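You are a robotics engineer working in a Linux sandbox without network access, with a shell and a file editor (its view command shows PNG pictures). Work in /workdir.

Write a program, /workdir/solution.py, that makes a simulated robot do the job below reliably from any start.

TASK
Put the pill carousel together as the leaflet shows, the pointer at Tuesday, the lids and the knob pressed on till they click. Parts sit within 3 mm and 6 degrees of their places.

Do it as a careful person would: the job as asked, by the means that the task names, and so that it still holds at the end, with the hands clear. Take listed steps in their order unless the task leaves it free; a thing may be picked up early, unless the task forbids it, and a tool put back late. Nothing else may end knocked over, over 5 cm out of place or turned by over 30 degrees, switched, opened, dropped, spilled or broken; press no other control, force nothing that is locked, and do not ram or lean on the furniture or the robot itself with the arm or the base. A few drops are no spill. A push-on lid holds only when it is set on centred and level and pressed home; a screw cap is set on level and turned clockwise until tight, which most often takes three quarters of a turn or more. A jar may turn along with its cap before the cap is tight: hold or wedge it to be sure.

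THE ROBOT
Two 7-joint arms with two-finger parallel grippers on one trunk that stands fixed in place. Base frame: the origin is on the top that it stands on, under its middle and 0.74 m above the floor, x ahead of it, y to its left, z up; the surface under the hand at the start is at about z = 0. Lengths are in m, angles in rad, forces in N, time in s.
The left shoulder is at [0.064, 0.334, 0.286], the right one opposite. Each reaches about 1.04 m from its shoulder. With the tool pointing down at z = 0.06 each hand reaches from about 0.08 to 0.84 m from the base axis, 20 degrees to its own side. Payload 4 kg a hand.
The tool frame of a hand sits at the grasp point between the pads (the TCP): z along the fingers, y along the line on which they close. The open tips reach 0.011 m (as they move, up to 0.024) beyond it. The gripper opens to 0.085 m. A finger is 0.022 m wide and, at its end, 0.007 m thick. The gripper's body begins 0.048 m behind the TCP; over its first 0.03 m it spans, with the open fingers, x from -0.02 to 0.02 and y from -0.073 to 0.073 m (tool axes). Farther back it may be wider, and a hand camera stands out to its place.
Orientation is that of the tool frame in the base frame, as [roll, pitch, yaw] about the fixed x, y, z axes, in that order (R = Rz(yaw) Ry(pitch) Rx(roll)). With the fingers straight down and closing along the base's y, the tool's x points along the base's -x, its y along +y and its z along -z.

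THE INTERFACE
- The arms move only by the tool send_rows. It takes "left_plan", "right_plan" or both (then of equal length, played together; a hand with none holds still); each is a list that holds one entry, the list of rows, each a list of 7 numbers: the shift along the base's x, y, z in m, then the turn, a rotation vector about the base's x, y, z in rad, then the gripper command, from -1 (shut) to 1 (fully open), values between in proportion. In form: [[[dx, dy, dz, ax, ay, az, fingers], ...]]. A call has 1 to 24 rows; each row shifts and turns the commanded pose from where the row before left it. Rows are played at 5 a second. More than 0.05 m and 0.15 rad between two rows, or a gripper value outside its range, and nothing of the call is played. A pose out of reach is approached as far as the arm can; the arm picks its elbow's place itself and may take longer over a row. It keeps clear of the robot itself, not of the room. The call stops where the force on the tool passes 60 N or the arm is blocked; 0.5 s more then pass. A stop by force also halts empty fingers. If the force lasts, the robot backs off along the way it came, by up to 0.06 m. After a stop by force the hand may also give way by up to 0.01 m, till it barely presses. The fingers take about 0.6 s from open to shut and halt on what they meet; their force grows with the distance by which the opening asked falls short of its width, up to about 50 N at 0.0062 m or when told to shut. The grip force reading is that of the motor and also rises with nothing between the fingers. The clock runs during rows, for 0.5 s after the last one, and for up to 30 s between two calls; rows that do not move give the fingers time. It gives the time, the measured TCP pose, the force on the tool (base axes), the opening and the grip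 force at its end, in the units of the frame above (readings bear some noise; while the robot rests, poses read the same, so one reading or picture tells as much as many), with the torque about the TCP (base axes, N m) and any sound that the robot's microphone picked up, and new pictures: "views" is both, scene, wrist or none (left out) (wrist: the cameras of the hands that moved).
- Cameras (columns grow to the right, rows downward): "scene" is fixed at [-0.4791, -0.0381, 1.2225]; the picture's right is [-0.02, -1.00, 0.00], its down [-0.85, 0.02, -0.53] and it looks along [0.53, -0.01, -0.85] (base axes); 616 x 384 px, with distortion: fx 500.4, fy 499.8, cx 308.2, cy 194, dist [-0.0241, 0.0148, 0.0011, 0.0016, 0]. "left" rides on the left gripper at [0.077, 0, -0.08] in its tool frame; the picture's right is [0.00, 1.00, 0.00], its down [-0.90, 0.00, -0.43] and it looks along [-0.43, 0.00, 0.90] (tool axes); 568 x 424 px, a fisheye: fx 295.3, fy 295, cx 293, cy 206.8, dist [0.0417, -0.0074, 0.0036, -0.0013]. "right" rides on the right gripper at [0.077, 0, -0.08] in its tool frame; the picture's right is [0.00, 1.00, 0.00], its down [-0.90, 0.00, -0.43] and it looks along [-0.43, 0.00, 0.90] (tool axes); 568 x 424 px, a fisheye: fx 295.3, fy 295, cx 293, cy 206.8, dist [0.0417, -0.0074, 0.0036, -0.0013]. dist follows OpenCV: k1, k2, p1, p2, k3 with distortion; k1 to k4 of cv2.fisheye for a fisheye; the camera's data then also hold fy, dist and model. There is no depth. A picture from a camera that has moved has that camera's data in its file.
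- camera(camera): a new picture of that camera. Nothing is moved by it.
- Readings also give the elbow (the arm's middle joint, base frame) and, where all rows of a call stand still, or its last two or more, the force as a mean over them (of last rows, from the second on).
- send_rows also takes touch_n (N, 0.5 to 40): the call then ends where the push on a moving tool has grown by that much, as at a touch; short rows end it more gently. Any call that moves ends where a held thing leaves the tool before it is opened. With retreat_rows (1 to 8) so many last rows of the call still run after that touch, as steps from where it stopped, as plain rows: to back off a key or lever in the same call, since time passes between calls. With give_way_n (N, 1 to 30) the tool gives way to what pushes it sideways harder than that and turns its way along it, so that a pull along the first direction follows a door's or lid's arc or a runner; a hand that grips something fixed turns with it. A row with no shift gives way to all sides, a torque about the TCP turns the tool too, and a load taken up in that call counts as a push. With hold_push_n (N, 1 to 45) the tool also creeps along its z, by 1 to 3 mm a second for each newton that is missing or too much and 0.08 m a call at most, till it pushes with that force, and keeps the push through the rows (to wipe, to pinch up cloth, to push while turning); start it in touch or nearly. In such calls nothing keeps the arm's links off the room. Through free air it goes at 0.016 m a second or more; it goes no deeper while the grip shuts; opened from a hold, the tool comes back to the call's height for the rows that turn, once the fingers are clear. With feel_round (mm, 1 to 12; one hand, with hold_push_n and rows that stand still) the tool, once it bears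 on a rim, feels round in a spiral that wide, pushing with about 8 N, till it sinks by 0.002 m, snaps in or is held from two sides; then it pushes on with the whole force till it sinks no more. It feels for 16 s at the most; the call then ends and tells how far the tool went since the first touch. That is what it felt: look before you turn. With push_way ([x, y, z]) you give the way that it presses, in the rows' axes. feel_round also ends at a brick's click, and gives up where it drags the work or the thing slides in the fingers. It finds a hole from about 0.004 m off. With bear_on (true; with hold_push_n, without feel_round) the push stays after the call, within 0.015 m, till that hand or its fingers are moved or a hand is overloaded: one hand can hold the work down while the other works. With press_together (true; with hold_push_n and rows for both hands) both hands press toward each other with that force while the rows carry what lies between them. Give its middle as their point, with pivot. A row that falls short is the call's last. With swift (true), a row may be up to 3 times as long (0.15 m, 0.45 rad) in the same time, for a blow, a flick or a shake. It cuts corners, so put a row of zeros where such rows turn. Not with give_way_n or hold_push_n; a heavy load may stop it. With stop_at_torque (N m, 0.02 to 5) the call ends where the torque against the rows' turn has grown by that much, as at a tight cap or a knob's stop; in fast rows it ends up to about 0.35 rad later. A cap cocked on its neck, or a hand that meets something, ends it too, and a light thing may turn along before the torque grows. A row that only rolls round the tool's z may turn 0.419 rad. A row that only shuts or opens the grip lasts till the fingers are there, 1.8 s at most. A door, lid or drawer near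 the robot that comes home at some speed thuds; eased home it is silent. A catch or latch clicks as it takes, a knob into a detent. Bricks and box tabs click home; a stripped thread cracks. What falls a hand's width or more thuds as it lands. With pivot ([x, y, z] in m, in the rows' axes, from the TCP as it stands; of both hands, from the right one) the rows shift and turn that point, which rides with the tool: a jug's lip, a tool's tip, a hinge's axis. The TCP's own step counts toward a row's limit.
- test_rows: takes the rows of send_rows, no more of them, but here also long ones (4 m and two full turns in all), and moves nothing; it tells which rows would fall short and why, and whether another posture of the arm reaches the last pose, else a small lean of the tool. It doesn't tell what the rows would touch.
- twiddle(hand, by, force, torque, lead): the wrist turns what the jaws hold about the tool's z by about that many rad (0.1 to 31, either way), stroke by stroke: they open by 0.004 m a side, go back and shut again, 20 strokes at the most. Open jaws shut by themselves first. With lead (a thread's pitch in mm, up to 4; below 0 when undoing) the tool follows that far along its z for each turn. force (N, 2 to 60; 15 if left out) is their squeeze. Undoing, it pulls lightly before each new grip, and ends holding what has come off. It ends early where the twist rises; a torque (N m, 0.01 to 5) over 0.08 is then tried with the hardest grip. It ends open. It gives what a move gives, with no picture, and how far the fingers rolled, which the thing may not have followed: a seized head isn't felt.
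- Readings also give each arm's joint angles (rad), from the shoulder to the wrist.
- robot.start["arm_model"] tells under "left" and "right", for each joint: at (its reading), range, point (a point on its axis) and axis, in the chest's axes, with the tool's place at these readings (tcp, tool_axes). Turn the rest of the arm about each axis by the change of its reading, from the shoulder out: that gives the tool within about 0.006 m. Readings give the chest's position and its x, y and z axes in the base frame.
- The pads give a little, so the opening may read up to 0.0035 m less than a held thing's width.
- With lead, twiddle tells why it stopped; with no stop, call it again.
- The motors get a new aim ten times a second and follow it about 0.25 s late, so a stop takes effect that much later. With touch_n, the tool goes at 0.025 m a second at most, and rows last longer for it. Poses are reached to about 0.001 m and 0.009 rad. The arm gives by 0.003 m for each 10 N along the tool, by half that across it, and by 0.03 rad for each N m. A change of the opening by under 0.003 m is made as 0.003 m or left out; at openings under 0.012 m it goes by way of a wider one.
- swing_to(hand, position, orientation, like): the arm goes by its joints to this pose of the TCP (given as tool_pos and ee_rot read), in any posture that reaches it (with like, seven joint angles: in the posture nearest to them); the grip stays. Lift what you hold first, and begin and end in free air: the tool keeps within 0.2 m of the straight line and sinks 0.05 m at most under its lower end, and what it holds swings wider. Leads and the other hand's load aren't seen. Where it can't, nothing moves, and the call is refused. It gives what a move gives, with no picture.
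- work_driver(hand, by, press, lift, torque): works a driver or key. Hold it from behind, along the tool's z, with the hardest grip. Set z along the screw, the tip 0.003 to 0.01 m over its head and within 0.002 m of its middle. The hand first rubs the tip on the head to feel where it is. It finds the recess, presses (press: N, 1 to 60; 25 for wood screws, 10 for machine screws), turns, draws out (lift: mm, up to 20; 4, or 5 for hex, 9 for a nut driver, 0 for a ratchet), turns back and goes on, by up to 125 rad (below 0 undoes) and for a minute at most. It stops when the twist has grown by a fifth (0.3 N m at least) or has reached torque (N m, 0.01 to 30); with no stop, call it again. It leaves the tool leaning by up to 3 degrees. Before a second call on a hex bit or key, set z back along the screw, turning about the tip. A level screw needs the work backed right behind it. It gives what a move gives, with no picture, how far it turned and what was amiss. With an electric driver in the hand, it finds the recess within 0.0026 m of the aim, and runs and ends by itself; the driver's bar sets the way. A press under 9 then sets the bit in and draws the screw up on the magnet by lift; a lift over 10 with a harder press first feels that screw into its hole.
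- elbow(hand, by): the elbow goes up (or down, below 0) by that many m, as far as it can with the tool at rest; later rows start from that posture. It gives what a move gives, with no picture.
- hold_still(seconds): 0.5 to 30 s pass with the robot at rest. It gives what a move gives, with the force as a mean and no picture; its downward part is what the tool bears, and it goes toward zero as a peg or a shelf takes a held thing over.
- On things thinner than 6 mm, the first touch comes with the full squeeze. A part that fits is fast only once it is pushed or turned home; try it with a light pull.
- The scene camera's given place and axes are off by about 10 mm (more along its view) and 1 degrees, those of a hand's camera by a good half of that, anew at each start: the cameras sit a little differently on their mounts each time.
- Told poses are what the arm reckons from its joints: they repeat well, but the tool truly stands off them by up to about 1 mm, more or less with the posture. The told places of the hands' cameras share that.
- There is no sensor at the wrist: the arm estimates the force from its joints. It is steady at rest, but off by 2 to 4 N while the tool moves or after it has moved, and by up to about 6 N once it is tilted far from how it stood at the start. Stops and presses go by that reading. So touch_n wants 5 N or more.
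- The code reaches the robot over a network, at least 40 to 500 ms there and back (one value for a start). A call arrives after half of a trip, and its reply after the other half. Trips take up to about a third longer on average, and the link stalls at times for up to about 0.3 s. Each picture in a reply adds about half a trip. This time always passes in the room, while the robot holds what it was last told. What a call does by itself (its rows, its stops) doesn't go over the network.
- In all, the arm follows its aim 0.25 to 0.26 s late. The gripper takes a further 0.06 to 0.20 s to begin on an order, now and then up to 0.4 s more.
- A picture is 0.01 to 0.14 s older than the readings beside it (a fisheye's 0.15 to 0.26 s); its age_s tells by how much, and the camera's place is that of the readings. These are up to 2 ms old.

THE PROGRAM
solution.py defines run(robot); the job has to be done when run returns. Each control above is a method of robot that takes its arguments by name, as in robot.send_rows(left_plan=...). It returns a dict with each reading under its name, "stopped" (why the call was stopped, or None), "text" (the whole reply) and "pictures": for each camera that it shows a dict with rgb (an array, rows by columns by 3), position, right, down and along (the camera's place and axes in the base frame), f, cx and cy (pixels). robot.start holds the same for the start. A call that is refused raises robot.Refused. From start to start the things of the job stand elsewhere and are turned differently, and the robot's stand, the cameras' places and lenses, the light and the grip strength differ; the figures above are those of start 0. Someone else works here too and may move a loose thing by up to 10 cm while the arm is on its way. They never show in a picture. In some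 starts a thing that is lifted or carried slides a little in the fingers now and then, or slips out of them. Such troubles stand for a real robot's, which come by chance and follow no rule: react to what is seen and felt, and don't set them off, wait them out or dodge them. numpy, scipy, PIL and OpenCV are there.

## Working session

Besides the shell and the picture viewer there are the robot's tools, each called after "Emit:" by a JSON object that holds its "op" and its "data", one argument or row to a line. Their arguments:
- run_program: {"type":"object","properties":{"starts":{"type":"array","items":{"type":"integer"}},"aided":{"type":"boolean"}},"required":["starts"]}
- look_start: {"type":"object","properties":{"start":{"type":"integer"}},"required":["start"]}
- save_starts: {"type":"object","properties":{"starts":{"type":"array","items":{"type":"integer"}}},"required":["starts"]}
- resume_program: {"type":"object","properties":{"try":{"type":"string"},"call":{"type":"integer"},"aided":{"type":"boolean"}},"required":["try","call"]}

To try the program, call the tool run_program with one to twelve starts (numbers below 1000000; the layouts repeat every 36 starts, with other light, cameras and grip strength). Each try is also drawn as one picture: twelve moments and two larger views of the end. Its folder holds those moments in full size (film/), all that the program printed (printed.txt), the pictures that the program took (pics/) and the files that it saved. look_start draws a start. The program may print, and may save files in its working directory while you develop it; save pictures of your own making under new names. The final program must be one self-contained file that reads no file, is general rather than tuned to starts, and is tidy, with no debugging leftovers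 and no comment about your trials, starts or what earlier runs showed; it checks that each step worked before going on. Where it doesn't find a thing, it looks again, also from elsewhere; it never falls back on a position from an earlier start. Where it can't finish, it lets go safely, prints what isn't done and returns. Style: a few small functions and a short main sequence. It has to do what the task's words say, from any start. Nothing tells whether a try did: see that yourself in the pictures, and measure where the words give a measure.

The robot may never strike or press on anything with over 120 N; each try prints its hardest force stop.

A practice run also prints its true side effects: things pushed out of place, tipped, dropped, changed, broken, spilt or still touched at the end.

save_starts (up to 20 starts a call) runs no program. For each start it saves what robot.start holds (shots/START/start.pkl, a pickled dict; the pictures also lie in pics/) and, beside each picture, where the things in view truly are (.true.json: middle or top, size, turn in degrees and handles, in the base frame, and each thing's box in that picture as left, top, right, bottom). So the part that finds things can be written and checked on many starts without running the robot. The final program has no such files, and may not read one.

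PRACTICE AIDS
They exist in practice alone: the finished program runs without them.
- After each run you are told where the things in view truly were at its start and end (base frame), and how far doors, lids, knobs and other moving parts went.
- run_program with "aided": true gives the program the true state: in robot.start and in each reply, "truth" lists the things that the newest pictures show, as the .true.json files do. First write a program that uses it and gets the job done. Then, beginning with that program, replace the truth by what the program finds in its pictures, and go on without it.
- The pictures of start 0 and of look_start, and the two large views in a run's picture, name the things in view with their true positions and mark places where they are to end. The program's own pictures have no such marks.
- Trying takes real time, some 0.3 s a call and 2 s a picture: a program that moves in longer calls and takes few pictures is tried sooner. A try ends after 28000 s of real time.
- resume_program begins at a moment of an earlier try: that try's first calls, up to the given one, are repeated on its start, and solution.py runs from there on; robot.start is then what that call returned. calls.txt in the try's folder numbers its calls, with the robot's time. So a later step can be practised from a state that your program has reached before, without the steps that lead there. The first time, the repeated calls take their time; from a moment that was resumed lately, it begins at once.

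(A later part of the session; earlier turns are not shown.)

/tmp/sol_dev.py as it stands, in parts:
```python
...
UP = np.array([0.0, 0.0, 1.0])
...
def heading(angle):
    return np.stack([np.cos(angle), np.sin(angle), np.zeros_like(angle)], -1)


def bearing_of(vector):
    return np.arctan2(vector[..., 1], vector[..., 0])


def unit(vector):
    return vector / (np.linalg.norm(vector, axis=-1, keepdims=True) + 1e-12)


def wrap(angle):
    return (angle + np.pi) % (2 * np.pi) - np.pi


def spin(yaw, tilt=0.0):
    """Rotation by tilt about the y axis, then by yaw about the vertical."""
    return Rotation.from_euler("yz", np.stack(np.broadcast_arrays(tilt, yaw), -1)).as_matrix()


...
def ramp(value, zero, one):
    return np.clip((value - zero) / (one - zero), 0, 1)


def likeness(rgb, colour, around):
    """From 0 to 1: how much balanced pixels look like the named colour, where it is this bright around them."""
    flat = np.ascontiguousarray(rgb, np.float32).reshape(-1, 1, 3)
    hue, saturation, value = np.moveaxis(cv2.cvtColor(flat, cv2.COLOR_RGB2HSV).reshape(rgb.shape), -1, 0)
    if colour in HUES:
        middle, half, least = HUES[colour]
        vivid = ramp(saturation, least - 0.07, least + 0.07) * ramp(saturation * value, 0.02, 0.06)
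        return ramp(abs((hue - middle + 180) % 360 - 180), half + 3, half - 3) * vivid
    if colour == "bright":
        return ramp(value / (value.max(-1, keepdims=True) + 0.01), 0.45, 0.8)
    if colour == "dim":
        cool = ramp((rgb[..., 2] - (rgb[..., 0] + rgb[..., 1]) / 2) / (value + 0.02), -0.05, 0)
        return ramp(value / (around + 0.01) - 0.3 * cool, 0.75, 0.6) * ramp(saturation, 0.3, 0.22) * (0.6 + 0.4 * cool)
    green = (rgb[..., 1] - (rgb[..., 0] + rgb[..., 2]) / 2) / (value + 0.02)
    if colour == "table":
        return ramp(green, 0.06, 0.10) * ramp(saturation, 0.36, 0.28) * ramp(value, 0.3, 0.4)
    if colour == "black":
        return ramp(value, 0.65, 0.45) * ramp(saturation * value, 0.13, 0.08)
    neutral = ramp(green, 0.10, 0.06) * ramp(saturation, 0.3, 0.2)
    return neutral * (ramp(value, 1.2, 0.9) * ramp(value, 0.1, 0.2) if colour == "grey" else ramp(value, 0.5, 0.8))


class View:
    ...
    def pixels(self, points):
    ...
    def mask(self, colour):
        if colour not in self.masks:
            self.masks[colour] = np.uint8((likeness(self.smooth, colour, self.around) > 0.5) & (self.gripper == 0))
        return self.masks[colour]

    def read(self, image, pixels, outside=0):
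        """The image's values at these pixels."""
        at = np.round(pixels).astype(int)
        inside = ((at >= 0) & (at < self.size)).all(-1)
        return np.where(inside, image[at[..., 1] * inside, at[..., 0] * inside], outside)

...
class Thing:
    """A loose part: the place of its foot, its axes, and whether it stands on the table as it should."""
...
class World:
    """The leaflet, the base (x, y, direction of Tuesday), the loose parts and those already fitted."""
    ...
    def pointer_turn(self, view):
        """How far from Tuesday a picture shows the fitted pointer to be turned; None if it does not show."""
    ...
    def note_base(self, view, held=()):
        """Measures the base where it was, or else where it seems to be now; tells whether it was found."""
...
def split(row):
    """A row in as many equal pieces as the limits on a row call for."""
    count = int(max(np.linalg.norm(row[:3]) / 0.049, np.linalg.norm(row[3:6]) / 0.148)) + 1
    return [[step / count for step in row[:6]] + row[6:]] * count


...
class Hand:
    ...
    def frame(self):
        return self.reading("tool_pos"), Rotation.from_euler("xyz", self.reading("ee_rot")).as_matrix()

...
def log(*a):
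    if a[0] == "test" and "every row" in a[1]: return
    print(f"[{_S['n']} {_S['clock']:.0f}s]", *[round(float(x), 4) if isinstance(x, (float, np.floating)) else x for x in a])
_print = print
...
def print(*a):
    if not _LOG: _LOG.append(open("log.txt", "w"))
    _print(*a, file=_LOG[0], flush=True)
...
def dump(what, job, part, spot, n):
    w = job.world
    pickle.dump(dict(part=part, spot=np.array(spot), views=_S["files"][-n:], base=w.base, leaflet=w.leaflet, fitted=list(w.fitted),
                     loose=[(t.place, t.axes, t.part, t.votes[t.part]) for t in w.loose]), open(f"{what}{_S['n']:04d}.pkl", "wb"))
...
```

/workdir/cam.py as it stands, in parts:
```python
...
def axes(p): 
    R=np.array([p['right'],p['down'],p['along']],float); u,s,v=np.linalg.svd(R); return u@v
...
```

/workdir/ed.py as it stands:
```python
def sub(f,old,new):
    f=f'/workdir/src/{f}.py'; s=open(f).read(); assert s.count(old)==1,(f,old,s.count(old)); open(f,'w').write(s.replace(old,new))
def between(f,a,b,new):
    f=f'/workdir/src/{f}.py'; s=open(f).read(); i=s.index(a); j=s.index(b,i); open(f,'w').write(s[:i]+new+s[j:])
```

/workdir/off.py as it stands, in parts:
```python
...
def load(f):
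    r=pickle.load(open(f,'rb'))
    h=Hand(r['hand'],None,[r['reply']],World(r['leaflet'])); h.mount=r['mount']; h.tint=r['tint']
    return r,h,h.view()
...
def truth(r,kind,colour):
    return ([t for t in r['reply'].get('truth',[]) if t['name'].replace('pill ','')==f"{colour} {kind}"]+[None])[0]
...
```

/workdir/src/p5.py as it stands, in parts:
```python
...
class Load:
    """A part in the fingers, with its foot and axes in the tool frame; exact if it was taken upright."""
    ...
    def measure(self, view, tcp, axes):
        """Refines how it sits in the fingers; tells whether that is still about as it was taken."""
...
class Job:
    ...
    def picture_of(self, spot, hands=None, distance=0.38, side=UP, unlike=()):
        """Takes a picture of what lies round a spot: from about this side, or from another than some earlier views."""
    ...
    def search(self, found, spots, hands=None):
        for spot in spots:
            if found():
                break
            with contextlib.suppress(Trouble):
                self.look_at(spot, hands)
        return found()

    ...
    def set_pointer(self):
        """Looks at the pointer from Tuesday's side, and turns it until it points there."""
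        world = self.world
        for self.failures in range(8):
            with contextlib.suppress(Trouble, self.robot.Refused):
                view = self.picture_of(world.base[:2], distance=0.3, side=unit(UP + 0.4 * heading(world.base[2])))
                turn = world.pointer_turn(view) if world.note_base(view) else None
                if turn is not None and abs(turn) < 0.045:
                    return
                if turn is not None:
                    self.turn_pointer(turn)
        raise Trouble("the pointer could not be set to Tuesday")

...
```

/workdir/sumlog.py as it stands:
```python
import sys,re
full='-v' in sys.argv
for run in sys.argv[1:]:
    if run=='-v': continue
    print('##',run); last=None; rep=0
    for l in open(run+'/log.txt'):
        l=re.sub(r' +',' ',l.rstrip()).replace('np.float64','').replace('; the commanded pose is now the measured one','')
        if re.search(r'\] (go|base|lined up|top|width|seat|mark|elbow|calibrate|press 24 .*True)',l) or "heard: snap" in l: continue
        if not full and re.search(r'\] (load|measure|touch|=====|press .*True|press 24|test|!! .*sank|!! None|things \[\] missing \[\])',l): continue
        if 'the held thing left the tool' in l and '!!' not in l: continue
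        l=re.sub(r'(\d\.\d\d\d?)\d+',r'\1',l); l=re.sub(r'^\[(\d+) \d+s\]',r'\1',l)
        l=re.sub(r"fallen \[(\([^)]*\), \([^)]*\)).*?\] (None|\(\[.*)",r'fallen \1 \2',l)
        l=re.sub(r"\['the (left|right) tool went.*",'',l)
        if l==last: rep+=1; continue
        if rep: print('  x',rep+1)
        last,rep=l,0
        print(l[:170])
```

Emit:
{"op": "run_program", "data": {
  "starts": [21,24,28,29,30,31,32,33],
  "aided": true
}}

```text
start 21: the program ran to its end; ended at 678 s after 484 calls; force stops 0; side effects: none; picture: runs/018_start21/film.png
truly, at the start (base frame, m): carousel base middle [0.3, 0.02, 0.04], turned -90.0 degrees; red pill pot middle [0.2, 0.197, 0.021], turned -20.0 degrees; orange pill pot middle [0.458, -0.017, 0.021], turned 49.0 degrees; yellow pill pot middle [0.423, 0.456, 0.021], turned -177.0 degrees; green pill pot middle [0.149, 0.279, 0.021], turned 83.0 degrees; blue pill pot middle [0.267, 0.297, 0.021], turned -149.0 degrees; purple pill pot middle [0.318, 0.213, 0.021], turned 155.0 degrees; pink pill pot middle [0.223, 0.407, 0.021], turned -176.0 degrees; grey column middle [0.409, 0.3, 0.023], turned -141.0 degrees; black pointer middle [0.512, -0.235, 0.005], turned -113.0 degrees; red lid middle [0.041, -0.204, 0.006], turned 127.0 degrees; orange lid middle [0.276, -0.225, 0.006], turned -68.0 degrees; yellow lid middle [0.31, -0.146, 0.006], turned 40.0 degrees; green lid middle [0.399, -0.335, 0.006], turned -177.0 degrees; blue lid middle [0.158, -0.192, 0.006], turned -156.0 degrees; purple lid middle [0.404, -0.224, 0.006], turned -52.0 degrees
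truly, at the end (base frame, m): carousel base middle [0.3, 0.02, 0.04], turned -90.0 degrees; red pill pot middle [0.315, -0.044, 0.037], turned -50.0 degrees; orange pill pot middle [0.258, -0.032, 0.037], turned 66.0 degrees; green pill pot middle [0.259, 0.071, 0.037], turned 68.0 degrees; blue pill pot middle [0.315, 0.085, 0.037], turned -133.0 degrees; purple pill pot middle [0.359, 0.049, 0.037], turned 139.0 degrees; pink pill pot middle [0.359, -0.009, 0.037], turned 50.0 degrees; grey column middle [0.3, 0.02, 0.039], turned 170.0 degrees; black pointer middle [0.284, 0.019, 0.066], turned -86.0 degrees; red lid middle [0.315, -0.044, 0.056], turned 157.0 degrees; orange lid middle [0.258, -0.032, 0.056], turned -53.0 degrees; yellow lid middle [0.233, 0.02, 0.056], turned 117.0 degrees; green lid middle [0.259, 0.071, 0.056], turned -71.0 degrees; blue lid middle [0.315, 0.085, 0.056], turned -36.0 degrees; purple lid middle [0.359, 0.049, 0.056], turned 23.0 degrees; pink lid middle [0.359, -0.009, 0.056], turned -70.0 degrees
real 826 cpu 19

start 24: the program ran to its end; ended at 765 s after 535 calls; force stops 0; side effects: none; picture: runs/018_start24/film.png
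truly, at the start (base frame, m): carousel base middle [0.187, 0.135, 0.04], turned 7.0 degrees; red pill pot middle [0.361, 0.071, 0.021], turned 49.0 degrees; orange pill pot middle [0.432, 0.073, 0.021], turned 114.0 degrees; yellow pill pot middle [0.404, 0.571, 0.021], turned 60.0 degrees; green pill pot middle [0.331, 0.345, 0.021], turned -125.0 degrees; blue pill pot middle [0.245, 0.304, 0.021], turned 96.0 degrees; purple pill pot middle [0.408, 0.416, 0.021], turned -27.0 degrees; pink pill pot middle [0.452, 0.215, 0.021], turned 143.0 degrees; grey column middle [0.412, 0.356, 0.023], turned 61.0 degrees; black pointer middle [0.484, -0.272, 0.005], turned -74.0 degrees; red lid middle [0.306, -0.136, 0.006], turned -88.0 degrees; orange lid middle [0.446, -0.012, 0.006], turned -22.0 degrees; yellow lid middle [0.37, -0.034, 0.006], turned -126.0 degrees; green lid middle [0.362, -0.229, 0.006], turned 113.0 degrees; blue lid middle [0.096, -0.04, 0.006], turned 151.0 degrees; purple lid middle [0.433, -0.122, 0.006], turned 117.0 degrees
truly, at the end (base frame, m): carousel base middle [0.187, 0.135, 0.04], turned 7.0 degrees; red pill pot middle [0.249, 0.158, 0.037], turned 49.0 degrees; orange pill pot middle [0.243, 0.101, 0.037], turned 82.0 degrees; yellow pill pot middle [0.196, 0.07, 0.037], turned -2.0 degrees; green pill pot middle [0.14, 0.088, 0.037], turned 159.0 degrees; blue pill pot middle [0.121, 0.143, 0.037], turned 39.0 degrees; purple pill pot middle [0.151, 0.191, 0.037], turned -57.0 degrees; pink pill pot middle [0.208, 0.198, 0.037], turned -162.0 degrees; grey column middle [0.187, 0.136, 0.039], turned -30.0 degrees; black pointer middle [0.189, 0.12, 0.067], turned 5.0 degrees; red lid middle [0.249, 0.158, 0.056], turned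 -26.0 degrees; orange lid middle [0.243, 0.101, 0.056], turned 52.0 degrees; yellow lid middle [0.196, 0.07, 0.056], turned -97.0 degrees; green lid middle [0.14, 0.088, 0.056], turned 173.0 degrees; blue lid middle [0.121, 0.143, 0.056], turned -149.0 degrees; purple lid middle [0.151, 0.191, 0.056], turned 177.0 degrees
real 915 cpu 32

start 28: the program ran to its end; ended at 737 s after 523 calls; force stops 0; side effects: none; picture: runs/018_start28/film.png
truly, at the start (base frame, m): carousel base middle [0.284, 0.021, 0.04], turned 108.0 degrees; red pill pot middle [0.188, 0.216, 0.021], turned 75.0 degrees; orange pill pot middle [0.26, 0.279, 0.021], turned -114.0 degrees; yellow pill pot middle [0.514, 0.321, 0.021], turned 7.0 degrees; green pill pot middle [0.34, 0.359, 0.021], turned 107.0 degrees; blue pill pot middle [0.411, 0.291, 0.021], turned 47.0 degrees; purple pill pot middle [0.452, 0.466, 0.021], turned -148.0 degrees; pink pill pot middle [0.268, 0.198, 0.021], turned -81.0 degrees; grey column middle [0.408, 0.379, 0.023], turned 113.0 degrees; black pointer middle [0.534, -0.385, 0.005], turned 34.0 degrees; red lid middle [0.276, -0.277, 0.006], turned 178.0 degrees; orange lid middle [0.425, -0.22, 0.006], turned -122.0 degrees; yellow lid middle [0.26, -0.165, 0.006], turned -67.0 degrees; green lid middle [0.396, -0.349, 0.006], turned 19.0 degrees; blue lid middle [0.147, -0.204, 0.006], turned -88.0 degrees; purple lid middle [0.346, -0.281, 0.006], turned -102.0 degrees
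truly, at the end (base frame, m): carousel base middle [0.285, 0.021, 0.04], turned 108.0 degrees; red pill pot middle [0.25, 0.077, 0.037], turned 60.0 degrees; orange pill pot middle [0.307, 0.083, 0.037], turned -159.0 degrees; green pill pot middle [0.34, -0.015, 0.037], turned 32.0 degrees; blue pill pot middle [0.291, -0.045, 0.037], turned -45.0 degrees; purple pill pot middle [0.238, -0.025, 0.037], turned 136.0 degrees; pink pill pot middle [0.219, 0.029, 0.037], turned -144.0 degrees; grey column middle [0.285, 0.021, 0.039], turned 52.0 degrees; black pointer middle [0.299, 0.026, 0.066], turned 111.0 degrees; red lid middle [0.25, 0.077, 0.056], turned -137.0 degrees; orange lid middle [0.307, 0.083, 0.056], turned -122.0 degrees; yellow lid middle [0.348, 0.042, 0.056], turned -6.0 degrees; green lid middle [0.34, -0.015, 0.056], turned 124.0 degrees; blue lid middle [0.291, -0.045, 0.056], turned -89.0 degrees; purple lid middle [0.238, -0.025, 0.056], turned 0.0 degrees; pink lid middle [0.219, 0.029, 0.056], turned -100.0 degrees
real 880 cpu 33

start 29: the program ran to its end; ended at 1125 s after 702 calls; force stops 0; side effects: none; picture: runs/018_start29/film.png
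truly, at the start (base frame, m): carousel base middle [0.256, 0.018, 0.04], turned -85.0 degrees; red pill pot middle [0.242, 0.378, 0.021], turned 97.0 degrees; orange pill pot middle [0.353, 0.266, 0.021], turned 106.0 degrees; yellow pill pot middle [0.328, 0.177, 0.021], turned 78.0 degrees; green pill pot middle [0.09, 0.141, 0.021], turned 23.0 degrees; blue pill pot middle [0.447, 0.22, 0.021], turned 12.0 degrees; purple pill pot middle [0.352, 0.39, 0.021], turned -150.0 degrees; pink pill pot middle [0.44, -0.029, 0.021], turned -45.0 degrees; grey column middle [0.419, 0.372, 0.023], turned 67.0 degrees; black pointer middle [0.495, -0.305, 0.005], turned -116.0 degrees; red lid middle [0.175, -0.261, 0.006], turned 171.0 degrees; orange lid middle [0.435, -0.152, 0.006], turned 62.0 degrees; yellow lid middle [0.27, -0.162, 0.006], turned -77.0 degrees; green lid middle [0.406, -0.381, 0.006], turned 170.0 degrees; blue lid middle [0.087, -0.089, 0.006], turned 90.0 degrees; purple lid middle [0.301, -0.27, 0.006], turned -140.0 degrees
truly, at the end (base frame, m): carousel base middle [0.256, 0.019, 0.04], turned -85.0 degrees; red pill pot middle [0.276, -0.044, 0.037], turned 18.0 degrees; orange pill pot middle [0.219, -0.036, 0.037], turned 46.0 degrees; yellow pill pot middle [0.19, 0.013, 0.037], turned 112.0 degrees; green pill pot middle [0.211, 0.067, 0.037], turned 7.0 degrees; blue pill pot middle [0.266, 0.084, 0.037], turned -17.0 degrees; purple pill pot middle [0.313, 0.052, 0.037], turned 126.0 degrees; pink pill pot middle [0.318, -0.005, 0.037], turned -90.0 degrees; grey column middle [0.256, 0.019, 0.039], turned 8.0 degrees; black pointer middle [0.24, 0.017, 0.067], turned -84.0 degrees; red lid middle [0.276, -0.044, 0.056],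 turned -129.0 degrees; orange lid middle [0.219, -0.036, 0.056], turned 153.0 degrees; yellow lid middle [0.19, 0.013, 0.056], turned -47.0 degrees; green lid middle [0.211, 0.067, 0.056], turned -155.0 degrees; blue lid middle [0.266, 0.084, 0.056], turned 164.0 degrees; purple lid middle [0.313, 0.052, 0.056], turned -135.0 degrees
real 1273 cpu 70

start 30: the program ran to its end; ended at 796 s after 537 calls; force stops 0; side effects: none; picture: runs/018_start30/film.png
truly, at the start (base frame, m): carousel base middle [0.272, 0.028, 0.04], turned -91.0 degrees; red pill pot middle [0.526, 0.237, 0.021], turned 82.0 degrees; orange pill pot middle [0.1, 0.155, 0.021], turned 5.0 degrees; yellow pill pot middle [0.24, 0.327, 0.021], turned 41.0 degrees; green pill pot middle [0.311, 0.489, 0.021], turned 123.0 degrees; blue pill pot middle [0.477, 0.336, 0.021], turned 170.0 degrees; purple pill pot middle [0.222, 0.2, 0.021], turned 35.0 degrees; pink pill pot middle [0.459, -0.087, 0.021], turned 110.0 degrees; grey column middle [0.458, 0.462, 0.023], turned -98.0 degrees; black pointer middle [0.439, -0.354, 0.005], turned 24.0 degrees; red lid middle [0.087, -0.196, 0.006], turned -70.0 degrees; orange lid middle [0.455, -0.213, 0.006], turned -28.0 degrees; yellow lid middle [0.354, -0.171, 0.006], turned -46.0 degrees; green lid middle [0.356, -0.316, 0.006], turned 80.0 degrees; blue lid middle [0.237, -0.165, 0.006], turned 105.0 degrees; purple lid middle [0.253, -0.257, 0.006], turned -63.0 degrees
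truly, at the end (base frame, m): carousel base middle [0.272, 0.028, 0.04], turned -91.0 degrees; red pill pot middle [0.285, -0.037, 0.037], turned -20.0 degrees; orange pill pot middle [0.229, -0.022, 0.037], turned -39.0 degrees; yellow pill pot middle [0.206, 0.029, 0.037], turned 70.0 degrees; green pill pot middle [0.232, 0.081, 0.037], turned 16.0 degrees; blue pill pot middle [0.288, 0.092, 0.037], turned 170.0 degrees; purple pill pot middle [0.332, 0.056, 0.037], turned -9.0 degrees; pink pill pot middle [0.331, -0.001, 0.037], turned 36.0 degrees; grey column middle [0.272, 0.028, 0.039], turned -173.0 degrees; black pointer middle [0.256, 0.029, 0.067], turned -90.0 degrees; red lid middle [0.285, -0.037, 0.057], turned -10.0 degrees; orange lid middle [0.229, -0.022, 0.056], turned 61.0 degrees; yellow lid middle [0.206, 0.029, 0.056], turned 43.0 degrees; green lid middle [0.232, 0.081, 0.056], turned -178.0 degrees; blue lid middle [0.288, 0.092, 0.056], turned 60.0 degrees; purple lid middle [0.332, 0.056, 0.056], turned -3.0 degrees
real 920 cpu 31

start 31: the program ran to its end; ended at 951 s after 554 calls; force stops 0; side effects: none; picture: runs/018_start31/film.png
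truly, at the start (base frame, m): carousel base middle [0.2, 0.07, 0.04], turned -90.0 degrees; red pill pot middle [0.14, 0.45, 0.021], turned 26.0 degrees; orange pill pot middle [-0.03, 0.242, 0.021], turned -123.0 degrees; yellow pill pot middle [0.148, 0.387, 0.021], turned -21.0 degrees; green pill pot middle [0.36, 0.527, 0.021], turned -37.0 degrees; blue pill pot middle [0.294, 0.232, 0.021], turned -85.0 degrees; purple pill pot middle [0.252, 0.318, 0.021], turned -180.0 degrees; pink pill pot middle [0.358, 0.164, 0.021], turned -103.0 degrees; grey column middle [0.112, 0.222, 0.023], turned -85.0 degrees; black pointer middle [0.4, -0.337, 0.005], turned 132.0 degrees; red lid middle [0.058, -0.111, 0.006], turned -73.0 degrees; orange lid middle [0.327, -0.101, 0.006], turned -22.0 degrees; yellow lid middle [0.247, -0.118, 0.006], turned 72.0 degrees; green lid middle [0.265, -0.327, 0.006], turned 17.0 degrees; blue lid middle [0.167, -0.103, 0.006], turned -80.0 degrees; purple lid middle [0.265, -0.25, 0.006], turned -50.0 degrees
truly, at the end (base frame, m): carousel base middle [0.199, 0.07, 0.04], turned -90.0 degrees; red pill pot middle [0.214, 0.005, 0.037], turned -99.0 degrees; orange pill pot middle [0.158, 0.018, 0.037], turned -123.0 degrees; yellow pill pot middle [0.133, 0.069, 0.037], turned -53.0 degrees; green pill pot middle [0.158, 0.122, 0.037], turned -173.0 degrees; blue pill pot middle [0.214, 0.133, 0.037], turned 3.0 degrees; purple pill pot middle [0.259, 0.098, 0.037], turned 165.0 degrees; pink pill pot middle [0.259, 0.041, 0.037], turned -163.0 degrees; grey column middle [0.199, 0.07, 0.039], turned -99.0 degrees; black pointer middle [0.184, 0.069, 0.066], turned -88.0 degrees; red lid middle [0.214, 0.005, 0.056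], turned -88.0 degrees; orange lid middle [0.158, 0.018, 0.056], turned 67.0 degrees; yellow lid middle [0.132, 0.069, 0.056], turned 103.0 degrees; green lid middle [0.158, 0.122, 0.056], turned 46.0 degrees; blue lid middle [0.214, 0.133, 0.056], turned -124.0 degrees; purple lid middle [0.259, 0.098, 0.056], turned -20.0 degrees
real 1107 cpu 37

start 32: the program ran to its end; ended at 666 s after 451 calls; force stops 0; side effects: none; picture: runs/018_start32/film.png
truly, at the start (base frame, m): carousel base middle [0.229, 0.058, 0.04], turned -177.0 degrees; red pill pot middle [0.082, 0.228, 0.021], turned 1.0 degrees; orange pill pot middle [0.331, 0.238, 0.021], turned -154.0 degrees; yellow pill pot middle [0.263, 0.307, 0.021], turned 47.0 degrees; green pill pot middle [0.421, 0.285, 0.021], turned 119.0 degrees; blue pill pot middle [0.494, 0.366, 0.021], turned 143.0 degrees; purple pill pot middle [0.264, 0.44, 0.021], turned 102.0 degrees; pink pill pot middle [0.462, 0.133, 0.021], turned 81.0 degrees; grey column middle [0.526, 0.224, 0.023], turned 180.0 degrees; black pointer middle [0.395, -0.366, 0.005], turned 171.0 degrees; red lid middle [0.083, -0.17, 0.006], turned -121.0 degrees; orange lid middle [0.432, -0.217, 0.006], turned 161.0 degrees; yellow lid middle [0.426, -0.131, 0.006], turned -76.0 degrees; green lid middle [0.276, -0.375, 0.006], turned -21.0 degrees; blue lid middle [0.241, -0.153, 0.006], turned 175.0 degrees; purple lid middle [0.29, -0.291, 0.006], turned -65.0 degrees
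truly, at the end (base frame, m): carousel base middle [0.245, 0.108, 0.04], turned -176.0 degrees; red pill pot middle [0.182, 0.089, 0.037], turned 76.0 degrees; orange pill pot middle [0.19, 0.146, 0.037], turned -140.0 degrees; yellow pill pot middle [0.241, 0.175, 0.038], turned 18.0 degrees; green pill pot middle [0.294, 0.152, 0.037], turned 90.0 degrees; blue pill pot middle [0.31, 0.097, 0.037], turned 53.0 degrees; purple pill pot middle [0.277, 0.05, 0.037], turned 11.0 degrees; pink pill pot middle [0.221, 0.046, 0.037], turned 35.0 degrees; grey column middle [0.245, 0.108, 0.039], turned 146.0 degrees; black pointer middle [0.244, 0.124, 0.066], turned -177.0 degrees; red lid middle [0.182, 0.089, 0.056], turned -91.0 degrees; orange lid middle [0.19, 0.146, 0.056], turned -106.0 degrees; yellow lid middle [0.241, 0.175, 0.057], turned -30.0 degrees; green lid middle [0.294, 0.152, 0.056], turned -6.0 degrees; blue lid middle [0.31, 0.097, 0.056], turned -109.0 degrees; purple lid middle [0.277, 0.05, 0.056], turned -5.0 degrees
real 802 cpu 18

start 33: the program ran to its end; ended at 924 s after 586 calls; force stops 0; side effects: none; picture: runs/018_start33/film.png
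truly, at the start (base frame, m): carousel base middle [0.192, 0.052, 0.04], turned 0.0 degrees; red pill pot middle [0.342, 0.216, 0.021], turned -111.0 degrees; orange pill pot middle [0.201, 0.353, 0.021], turned 25.0 degrees; yellow pill pot middle [0.362, 0.362, 0.021], turned 74.0 degrees; green pill pot middle [0.28, 0.391, 0.021], turned -62.0 degrees; blue pill pot middle [0.019, 0.179, 0.021], turned 175.0 degrees; purple pill pot middle [0.016, 0.432, 0.021], turned 175.0 degrees; pink pill pot middle [0.347, 0.098, 0.021], turned 49.0 degrees; grey column middle [0.264, 0.317, 0.023], turned -108.0 degrees; black pointer middle [0.375, -0.233, 0.005], turned -68.0 degrees; red lid middle [-0.023, -0.166, 0.006], turned -83.0 degrees; orange lid middle [0.337, -0.134, 0.006], turned -123.0 degrees; yellow lid middle [0.17, -0.11, 0.006], turned 109.0 degrees; green lid middle [0.269, -0.34, 0.006], turned 128.0 degrees; blue lid middle [0.035, -0.096, 0.006], turned 15.0 degrees; purple lid middle [0.114, -0.201, 0.006], turned -102.0 degrees
truly, at the end (base frame, m): carousel base middle [0.192, 0.052, 0.04], turned 0.0 degrees; red pill pot middle [0.257, 0.067, 0.037], turned -141.0 degrees; orange pill pot middle [0.244, 0.011, 0.037], turned -1.0 degrees; yellow pill pot middle [0.192, -0.014, 0.037], turned 45.0 degrees; green pill pot middle [0.141, 0.01, 0.037], turned -122.0 degrees; blue pill pot middle [0.127, 0.066, 0.037], turned -110.0 degrees; purple pill pot middle [0.163, 0.111, 0.037], turned -38.0 degrees; pink pill pot middle [0.221, 0.112, 0.037], turned 64.0 degrees; grey column middle [0.192, 0.052, 0.039], turned -108.0 degrees; black pointer middle [0.192, 0.036, 0.067], turned -2.0 degrees; red lid middle [0.257, 0.067, 0.056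], turned 7.0 degrees; orange lid middle [0.244, 0.011, 0.056], turned -77.0 degrees; yellow lid middle [0.192, -0.014, 0.056], turned 138.0 degrees; green lid middle [0.141, 0.01, 0.056], turned 124.0 degrees; blue lid middle [0.127, 0.066, 0.056], turned -15.0 degrees; purple lid middle [0.163, 0.111, 0.056], turned 4.0 degrees
real 1077 cpu 45
```

```bash
cd /workdir && sed -i 's/(go|base|lined up|top|/(go|risen|off|base|lined up|top|/' sumlog.py && python3 sumlog.py runs/018_start* | sed -E 's/\[0\.[0-9]+(, 0\.[0-9]+){4}\] //; s/\(\[[^]]*\], \[[^]]*\],/(/g' | cut -c1-150
```

```text
## runs/018_start21
0 twist -0.4
11 swing [ 3.05 -0.52 2.04 1.51 0.27 1.44 1.87] [ 0.45 0.36 -0.27 1.46 -0.07 1.44 2.18] [0.195 0.26 0.67 ]
432 pointer [-0.000 -0.000 0.386] 0.835 ( -68.0, 0) ( -90.0, 0)
443 turned 0.023 [ -0.257 -0.276 0.227 -6279.787 -4. ] [ 1.1 -1.5 0.5]
449 pointer [0.000 0. 0.032] 0.854 ( -87.0, 3) ( -90.0, 0)
476 press 35 1.147 [-3.8 5.4 34.1] False
482 pointer [ 0.000 -0.000 0.044] 0.769 ( -86.0, 1) ( -90.0, 0)
## runs/018_start24
0 twist 0.15
red lid: it has slipped in the fingers
334 fallen (0.66, 3), (0.64, 176) ( -25.0, 0)
334 located 0.655 [0.39 0.094 0.005] [ 0. -0. 1.]
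black pointer: it is not where it was
  x 2
463 fallen (0.82, 176), (0.82, 177) ( -74.0, 0)
463 located 0.823 [ 0.483 -0.271 0.004] [ 0. -0. 1.]
489 pointer [-0. 0.000 6.134] 0.797 ( -2.0, 0) ( 7.0, 0)
498 turned 0.023 [ -0.276 -0.884 0.127 -6282.749 -0. ] [-1.9 -1.7 -0.8]
503 pointer [0.000 0.000 6.249] 0.829 ( 5.0, 0) ( 7.0, 0)
533 pointer [0.000 0.001 6.247] 0.769 ( 5.0, 0) ( 7.0, 0)
## runs/018_start28
0 twist -0.4
6 swing [ 2.28 -0.16 1.91 1.77 0.16 1.31 2.73] [ 0.19 0.09 -0.05 1.74 0.00 1.30 2.88] [0.099 0.327 0.70 ]
pink pot: the fingers missed it
181 fallen (0.49, 176), (0.49, 4) ( -84.0, 0)
181 located 0.486 [0.329 0.211 0.019] [ 0. -0. 1.]
194 fallen (0.61, 4), (0.61, 176) ( -84.0, 0)
194 located 0.605 [0.328 0.211 0.020] [0. 0. 1.]
456 pointer [-0.001 -0.000 -0.136] 0.455 ( 129.0, 1) ( 108.0, 0)
459 pointer [-0.00 -0.002 4.06 ] 0.430 ( 129.0, 1) ( 108.0, 0)
462 pointer [-0.003 -0.002 4.062] 0.44 ( 129.0, 1) ( 108.0, 0)
465 pointer [-0.002 -0.002 4.064] 0.417 ( 129.0, 1) ( 108.0, 0)
468 pointer [-0.003 -0.002 4.061] 0.423 ( 129.0, 1) ( 108.0, 0)
473 pointer [-0.000 -0.000 0.346] 0.804 ( 129.0, 1) ( 108.0, 0)
485 turned 0.02 [-0.241 0.19 0.527 3.728 4. ] [-1. -1. -3.3]
490 pointer [-0. 0.000 0.026] 0.577 ( 111.0, 2) ( 108.0, 0)
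521 pointer [-0.000 0.000 0.029] 0.686 ( 111.0, 1) ( 108.0, 0)
## runs/018_start29
0 twist 0.15
108 !! stopped in row 13 (right hand): the held thing left the tool []
126 fallen (0.81, 2), (0.78, 2) ( 127.0, 0)
126 located 0.80 [0.124 0.126 0.020] [0. 0. 1.]
217 !! stopped in row 8 (left hand): the held thing left the tool []
231 fallen (0.82, 90), (0.82, 90) ( -156.0, 90)
231 located 0.822 [0.355 0.308 0.01 ] [ 0.401 -0.915 -0.005]
244 fallen (0.85, 91), (0.84, 90) ( -156.0, 90)
244 located 0.853 [0.355 0.307 0.018] [-0.403 0.914 0.01 ]
274 fallen (0.71, 3), (0.71, 177) ( -144.0, 0)
274 located 0.707 [0.364 0.324 0.020] [ 0. -0. 1.]
453 !! stopped in row 9 (right hand): the held thing left the tool []
467 fallen (0.87, 2), (0.87, 178) ( -112.0, 180)
467 located 0.868 [ 0.421 -0.149 0.005] [-0. 0. -1.]
477 !! stopped in row 17 (right hand): the held thing left the tool []
494 fallen (0.87, 3), (0.87, 177) ( -113.0, 180)
494 located 0.871 [0.491 0.099 0.005] [-0. -0. -1.]
526 fallen (0.76, 90), (0.76, 90) ( -151.0, 90)
526 located 0.761 [ 0.359 -0.352 0.021] [ 0.474 -0.880 -0.003]
558 fallen (0.91, 2), (0.91, 178) ( -13.0, 0)
558 located 0.912 [0.359 0.298 0.005] [ 0. -0. 1.]
617 !! stopped in row 4 (right hand): the held thing left the tool []
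634 fallen (0.86, 3), (0.86, 3) ( -93.0, 0)
634 located 0.857 [ 0.509 -0.298 0.004] [0. 0. 1.]
656 pointer [0.000 0. 6.2 ] 0.787 ( -90.0, 0) ( -85.0, 0)
666 turned 0.02 [ -0.518 -0.3 -0.072 -6283.405 0. ] [-1.9 -0.1 0.5]
671 pointer [0.000 0.000 0.032] 0.778 ( -84.0, 0) ( -85.0, 0)
700 pointer [ 0.002 -0.000 0.031] 0.803 ( -84.0, 0) ( -85.0, 0)
## runs/018_start30
0 twist 0.07
red pot: the fingers missed it
183 fallen (0.56, 174), (0.56, 6) ( 84.0, 0)
183 located 0.556 [0.544 0.166 0.020] [0. 0. 1.]
199 fallen (0.57, 176), (0.56, 5) ( 84.0, 0)
199 located 0.57 [0.544 0.16 0.019] [ 0. -0. 1.]
491 pointer [0.000 0.000 6.181] 0.819 ( -97.0, 0) ( -91.0, 0)
499 turned 0.024 [-0.342 -0.454 1.127 4.283 0. ] [-2.3 -1. 3.8]
504 pointer [0.000 0.000 6.280] 0.729 ( -90.0, 0) ( -91.0, 0)
534 pointer [0.000 0.000 6.29 ] 0.779 ( -90.0, 0) ( -91.0, 0)
## runs/018_start31
0 twist 0.7
orange pot: it is not where it was
purple pot: it has slipped in the fingers
238 fallen (0.68, 4), (0.68, 176) ( -135.0, 0)
238 located 0.681 [0.360 0.359 0.021] [0. 0. 1.]
268 !! stopped in row 3 (right hand): the held thing left the tool []
284 fallen (0.8, 4), (0.8, 176) ( -71.0, 0)
284 located 0.804 [0.285 0.225 0.022] [ 0. -0. 1.]
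black pointer: it is not where it was
510 pointer [0.000 0.000 5.626] 0.763 ( -130.0, 3) ( -90.0, 0)
519 turned 0.02 [ 1.157 0.18 0.827 0.156 -1. ] [ 1.8 0.7 -0.5]
524 pointer [0.000 0.000 6.324] 0.833 ( -88.0, 1) ( -90.0, 0)
552 pointer [ 0.001 -0.000 0.037] 0.812 ( -88.0, 1) ( -90.0, 0)
## runs/018_start32
0 twist -0.4
52 things [('grey', 'column', [0.13, 0.62], (0.4))] missing []
405 pointer [-0.00 -0.000 0.416] 0.626 ( -151.0, 3) ( -176.0, 0)
414 turned 0.024 [ -0.237 -0.078 0.227 -6284.123 -7. ] [-0.2 -0.1 -0.5]
420 pointer [-0.000 -0.000 6.250] 0.659 ( -177.0, 2) ( -176.0, 0)
449 pointer [-0.000 -0.000 -0.024] 0.712 ( -177.0, 1) ( -176.0, 0)
## runs/018_start33
0 twist -0.1
85 swing [ 2.17 -0.43 2.63 2.28 0.06 0.72 -0.63] [ 1.05 -0.03 1.56 1.93 -0.12 1.46 -0.52] [0.06 0.34 0.70]
128 !! stopped in row 9 (left hand): the held thing left the tool []
143 fallen (0.83, 179), (0.83, 1) ( -17.0, 0)
143 located 0.829 [0.262 0.220 0.02 ] [ 0. -0. 1.]
210 !! stopped in row 5 (left hand): the held thing left the tool []
224 fallen (0.86, 88), (0.85, 89) ( 106.0, 90)
224 located 0.855 [0.080 0.456 0.016] [ 0.96 0.271 -0.030]
260 fallen (0.63, 177), (0.63, 3) ( -38.0, 0)
260 located 0.628 [0.211 0.332 0.019] [ 0. -0. 1.]
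black pointer: it is not where it was
  x 2
519 fallen (0.84, 175), (0.83, 5) ( -68.0, 0)
519 located 0.841 [ 0.375 -0.233 0.004] [ 0. -0. 1.]
543 pointer [-0.000 -0. 0.124] 0.75 ( 7.0, 0) ( 0.0, 0)
552 turned 0.023 [ 0.123 -0.028 -0.172 -6285.073 5.000] [ 1.4 -1.7 -1.1]
557 pointer [-0.000 0.000 -0.024] 0.752 ( -2.0, 0) ( 0.0, 0)
584 pointer [-0.000 0.001 -0.025] 0.786 ( -2.0, 0) ( 0.0, 0)
```

```bash
cd /workdir && grep -h -B1 "pointer: it is not where" runs/018*/log.txt | sed 's/  */ /g' | cut -c1-170; python3 - <<'EOF'
import glob,re,collections
C=collections.Counter()
for f in sorted(glob.glob('/workdir/runs/01[2-8]*/log.txt')):
    part=None;o=collections.defaultdict(list)
    for l in open(f):
        if '=====' in l: part=l.split()[3]
        m=re.search(r'press (\d+) .*True',l)
        if m: o[part].append(int(m[1]))
    if o: C[(max(o['lid'] or [0]),max(o['knob'] or [0]))]+=1
print(C)
EOF
cat > t53.py <<'EOF'
exec(open('off.py').read())
import sys
out=[]
for f in sys.argv[1:]:
    f=glob.glob('runs/'+f+'*.pkl')[0]; r,h,v=load(f); t=truth(r,'pointer','black')
    c=v.pixels(np.array(t['centre'])).astype(int); x0,y0=np.clip(c-70,0,v.size-140)
    out.append(np.vstack([cv2.resize(v.picture['rgb'][y0:y0+140,x0:x0+140,::-1],None,fx=2,fy=2,interpolation=cv2.INTER_CUBIC),
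      cv2.resize(np.dstack([v.mask('black')[y0:y0+140,x0:x0+140]*255]*3),None,fx=2,fy=2)]))
cv2.imwrite('v/ptr.png',np.hstack(out))
EOF
```

```text
[443 624s] go right 0.0138 [ 0.44 -0.2671 0.2964 0. 0.2 ] 0.2964
black pointer: it is not where it was
--
[448 631s] measure [ 0.4985 -0.2666 0. ] [ 0.0002 -0.0006 0.1279] 0.38 ([0.484, -0.272, 0.005], [0.0, 0.009], -74.0, 0)
black pointer: it is not where it was
--
[485 832s] go right 0.035 [ 0.3318 -0.3643 0.2964 0.2618 0.2 ] 0.2964
black pointer: it is not where it was
--
[501 788s] go right 0.0184 [ 0.3324 -0.2432 0.2964 0.2618 0.2 ] 0.2964
black pointer: it is not where it was
--
[506 794s] measure [ 0.3906 -0.2286 0. ] [-0.0021 0.0021 -0. ] 0.3362 ([0.192, 0.052, 0.039], [0.016, 0.062], -108.0, 0)
black pointer: it is not where it was
Counter({(35, 35): 10, (35, 24): 9, (24, 0): 2, (24, 35): 2, (35, 0): 2, (24, 24): 1, (35, 45): 1})
```

```bash
cd /workdir && grep -A3 "===== pointer" runs/018_start{24,31,33}/log.txt | sed 's/  */ /g' | cut -c1-170; ls runs/018_start24/view04[34]* runs/018_start31/view04[78]* runs/018_start33/view0{49,50}*;  python3 t53.py 018_start28/view0456 018_start28/view0473 018_start24/view0448 018_start33/view0506
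```

```text
runs/018_start24/log.txt:[439 619s] ===== pointer black
runs/018_start24/log.txt-[440 619s] go right 0.146 [ 0.4991 -0.2671 0.0954 -0.0907 0. ] 0.135
runs/018_start24/log.txt-[442 624s] measure [ 0.4991 -0.2671 0. ] [-0.0001 0.0001 0.1155] 0.41 ([0.484, -0.272, 0.005], [0.0, 0.009], -74.0, 0)
runs/018_start24/log.txt-[443 624s] go right 0.0138 [ 0.44 -0.2671 0.2964 0. 0.2 ] 0.2964
--
runs/018_start31/log.txt:[479 823s] ===== pointer black
runs/018_start31/log.txt-[482 827s] go right 0.2671 [ 0.3888 -0.349 0.0954 0.4509 0. ] 0.3103
runs/018_start31/log.txt-[484 832s] measure [ 0.3857 -0.3465 0. ] [ 0.0042 -0.0006 0.1081] 0.38 ([0.4, -0.337, 0.005], [0.0, 0.009], 132.0, 0)
runs/018_start31/log.txt-[485 832s] go right 0.035 [ 0.3318 -0.3643 0.2964 0.2618 0.2 ] 0.2964
--
runs/018_start33/log.txt:[493 773s] ===== pointer black
runs/018_start33/log.txt-[496 778s] go right 0.5207 [ 0.3895 -0.2279 0.0954 0.1093 0. ] 0.3105
runs/018_start33/log.txt-[500 788s] measure [ 0.3895 -0.2279 0. ] [-0.0002 0.0003 -0.0538] 0.41 ([0.375, -0.233, 0.005], [0.0, 0.009], -68.0, 0)
runs/018_start33/log.txt-[501 788s] go right 0.0184 [ 0.3324 -0.2432 0.2964 0.2618 0.2 ] 0.2964
runs/018_start24/view0442r.pkl
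runs/018_start24/view0445r.pkl
runs/018_start24/view0448r.pkl
runs/018_start31/view0484r.pkl
runs/018_start31/view0487r.pkl
runs/018_start33/view0500r.pkl
runs/018_start33/view0503r.pkl
runs/018_start33/view0506r.pkl
runs/018_start33/view0509r.pklls: cannot access 'runs/018_start33/view049*': No such file or directory
```

View /workdir/v/ptr.png

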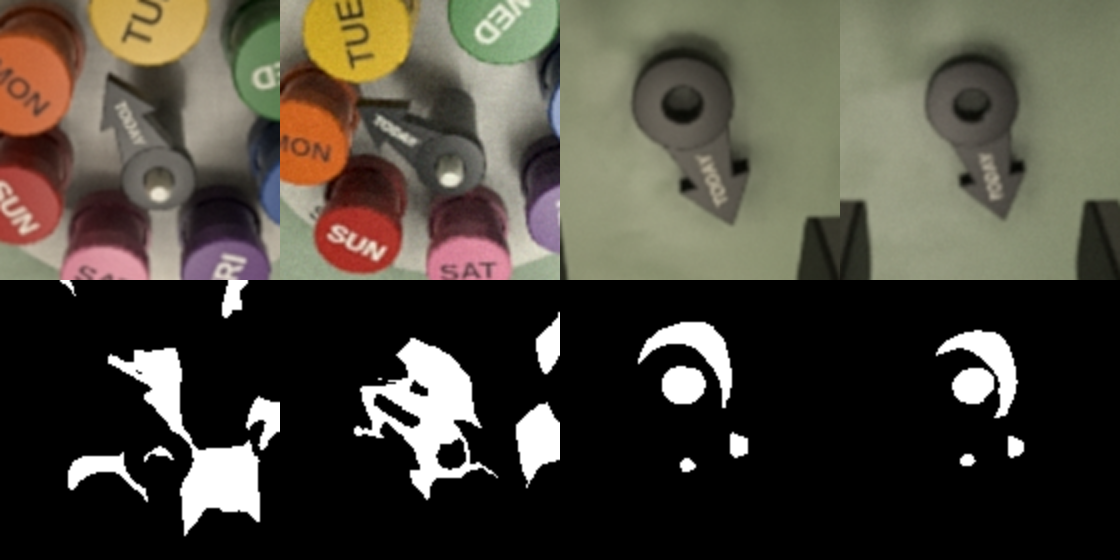

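```bash
cd /workdir && cat > t54.py <<'EOF'
exec(open('off.py').read())
import os
if not os.path.exists('ptrviews.pkl'):
    S={'hover':[],'seat':[],'held':[]}
    for run in sorted(glob.glob('runs/01[3-8]*')):
        for f in sorted(glob.glob(run+'/view*.pkl')):
            r=pickle.load(open(f,'rb')); t=truth(r,'pointer','black')
            if not t or r['hand'] not in r['reply']['pictures'] or 6<t['tilt']<175: continue
            d=np.linalg.norm(np.array(r['reply']['pictures'][r['hand']]['position'])-t['centre'])
            if r['load'] and r['load']['kind']=='pointer': S['held'].append(f)
            elif r['load']: pass
            elif t['foot_top_z'][0]<.003 and d<.2: S['hover'].append(f)
            elif t['foot_top_z'][0]>.05 and d<.3 and ('pointer','black') in r['fitted'] and truth(r,'base','carousel'): S['seat'].append(f)
    pickle.dump(S,open('ptrviews.pkl','wb'))
S=pickle.load(open('ptrviews.pkl','rb')); _like=likeness
V={f:load(f) for k in S for f in S[k]}
def variant(w,hi,lo):
    def like(rgb,colour,around):
        a=_like(rgb,colour,around)
        if colour!='black' or not w: return a
        flat=np.ascontiguousarray(rgb,np.float32).reshape(-1,1,3); hue,sat,val=np.moveaxis(cv2.cvtColor(flat,cv2.COLOR_RGB2HSV).reshape(rgb.shape),-1,0)
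        green=(rgb[...,1]-(rgb[...,0]+rgb[...,2])/2)/(val+.02)
        return np.maximum(a,w*ramp(green,.10,.06)*ramp(sat,.3,.2)*ramp(val,hi,lo))
    return like
for par in [(0,0,0),(.5,1.2,.8),(.8,1.1,.7),(1,1.1,.6)]:
    likeness=variant(*par); H=[];E=[];P=[]
    for f in S['hover']:
        r,h,v=V[f]; t=truth(r,'pointer','black'); yaw=np.radians(t['yaw']-90)+(0 if t['tilt']<90 else np.pi); p=np.r_[t['centre'][:2],0]-.0163*heading(yaw)
        th=Thing(p+(.002,-.002,0),spin(yaw+.1),('pointer','black')); L=[]; log=lambda *a:L.append(a); th.measure(v,[]); H.append((L[0][3],1000*np.linalg.norm(th.place-p),np.degrees(wrap(bearing_of(th.axes[:,0])-yaw))))
    for f in S['seat']:
        r,h,v=V[f]; w=World(r['leaflet']); w.base=r['base']; w.fitted=r['fitted']; log=lambda *a:None; w.note_base(v); L=[]; log=lambda *a:L.append(a); w.pointer_turn(v)
        t,b=truth(r,'pointer','black'),truth(r,'base','carousel'); e=np.degrees(wrap(L[0][1][2]-np.radians(t['yaw']-b['yaw']+180*(t['tilt']>90))))
        P.append((L[0][2],e,(unit(v.eye-(*w.base[:2],0))@spin(w.base[2]))[0]))
    for f in S['held']:
        r,h,v=V[f]; ld=Load.__new__(Load); vars(ld).update(copy.deepcopy(r['load'])); L=[]; log=lambda *a:L.append(a); ld.measure(v,*h.frame()); E.append(L[0][4])
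    H,P=np.array(H),np.array(P); good=abs(P[:,1])<5
    print(par,'hover',len(H),np.percentile(H[:,0],[0,10,50]).round(2),'err',np.percentile(H[:,1],[50,90,100]).round(1),'| held',np.percentile(E,[0,10,50]).round(2))
    print('   seat',len(P),'true shares',np.percentile(P[good,0],[0,10,25,50]).round(2),'err sd %.1f max %.1f'%(P[good,1].std(),abs(P[good,1]).max()),'false',P[~good].round(2).tolist())
EOF
time python3 t54.py
```

```text
(0, 0, 0) hover 84 [0.  0.  0.8] err [1.5 2.8 2.8] | held [0.58 0.64 0.73]
   seat 88 true shares [0.   0.   0.67 0.76] err sd 1.1 max 2.4 false [[0.51, -156.56, -0.38], [0.5, -167.15, -0.42], [0.51, -158.51, -0.42], [0.54, 177.84, -0.42], [0.56, -179.27, -0.42], [0.49, -122.29, -0.62], [0.46, -28.82, 0.42], [0.43, -148.27, 0.42], [0.44, -148.24, 0.42], [0.42, -148.13, 0.41], [0.42, -148.29, 0.42]]
(0.5, 1.2, 0.8) hover 84 [0.   0.   0.82] err [1.3 2.8 2.8] | held [0.58 0.68 0.73]
   seat 88 true shares [0.   0.34 0.68 0.76] err sd 1.0 max 2.7 false [[0.49, -122.28, -0.62]]
(0.8, 1.1, 0.7) hover 84 [0.   0.   0.82] err [1.3 2.8 2.8] | held [0.59 0.68 0.75]
   seat 88 true shares [0.   0.23 0.68 0.74] err sd 1.0 max 2.7 false [[0.97, -5.17, -0.37], [0.48, -121.89, -0.62], [0.57, -26.11, 0.4]]
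(1, 1.1, 0.6) hover 84 [0.   0.   0.82] err [1.3 2.8 2.8] | held [0.58 0.64 0.74]
   seat 88 true shares [0.   0.35 0.66 0.74] err sd 1.0 max 2.5 false [[0.46, -122.01, -0.62]]
real	2m59.375s
user	2m55.118s
sys	0m3.080s
```

```bash
cd /workdir && python3 - <<'EOF'
from ed import *
sub('p2','''    if colour == "black":
        return ramp(value, 0.65, 0.45) * ramp(saturation * value, 0.13, 0.08)
    neutral = ramp(green, 0.10, 0.06) * ramp(saturation, 0.3, 0.2)
''','''    neutral = ramp(green, 0.10, 0.06) * ramp(saturation, 0.3, 0.2)
    if colour == "black":  # glare turns it grey
        return np.maximum(ramp(value, 0.65, 0.45) * ramp(saturation * value, 0.13, 0.08), neutral * ramp(value, 1.2, 0.8) / 2)
''')
sub('p5','''        for self.failures in range(8):
            with contextlib.suppress(Trouble, self.robot.Refused):
                view = self.picture_of(world.base[:2], distance=0.3, side=unit(UP + 0.4 * heading(world.base[2])))
''','''        for self.failures, aside in enumerate((0, 0, 1, -1, 0, 1.5, -1.5, 0)):
            with contextlib.suppress(Trouble, self.robot.Refused):
                view = self.picture_of(world.base[:2], distance=0.3, side=unit(UP + 0.4 * heading(world.base[2] + aside)))
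''')
EOF
cat > t55.py <<'EOF'
exec(open('off.py').read())
for f in ['018_start24/view0442r','018_start24/view0448r','018_start31/view0484r','018_start33/view0500r']:
    r,h,v=load('runs/'+f+'.pkl'); th=[Thing(p,a,q) for p,a,q,_ in r['loose'] if q[0]=='pointer'][0]; log=lambda *a:_print(f,*a[2:]); th.measure(v,[])
EOF
python3 t55.py; grep -B6 -A8 "press 35.*False" runs/018_start21/log.txt | sed 's/  */ /g' | cut -c1-150
```

```text
018_start24/view0442r [-0.0001  0.0002  0.0204] 0.86 None
018_start24/view0448r [ 0.0006 -0.0004  0.0204] 0.85 None
018_start31/view0484r [-0.0026  0.0011 -0.0839] 0.69 None
018_start33/view0500r [-0.0001  0.0004 -0.0774] 0.87 None
[463 648s] base [0.3004 0.0208 0. 3.14 ] 0.7328
[467 652s] lined up 2 [-0.0544 0.0333 3.0025]
[468 654s] touch [ 0.2456 -0.5667 1.5025] [-0.1 -2.3 0.7]
[471 657s] go left 0.0004 [0.3004 0.0208 0.1346 5.4978 0. ] 0.1346
[474 661s] top 1.4473
[475 663s] press 24 1.1473 [-2.3 3.3 25. ] False
[476 664s] press 35 1.1473 [-3.8 5.4 34.1] False
[477 666s] !! None ['heard: snap']
[477 666s] press 45 0.2473 [-5.3 7.9 45.3] True
[478 667s] risen [ -0.0108 -0.3253 -13.6527 -6284.7871 0. ]
[480 667s] go left 0.4554 [ 0.2639 0.0208 0.2216 3.1416 -0.25 ] 0.2216
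[482 673s] base [ 0.3004 0.0204 -0.0001 3.1412] 0.9423
[482 673s] pointer [ 0.0006 -0.0007 0.0445] 0.7692 [0.36, 0.41, 0.43, 0.76, 0.77] ([0.284, 0.019, 0.066], [0.062, 0.071], -86.0, 1) ([0.3, 0.02, 0.04]
```

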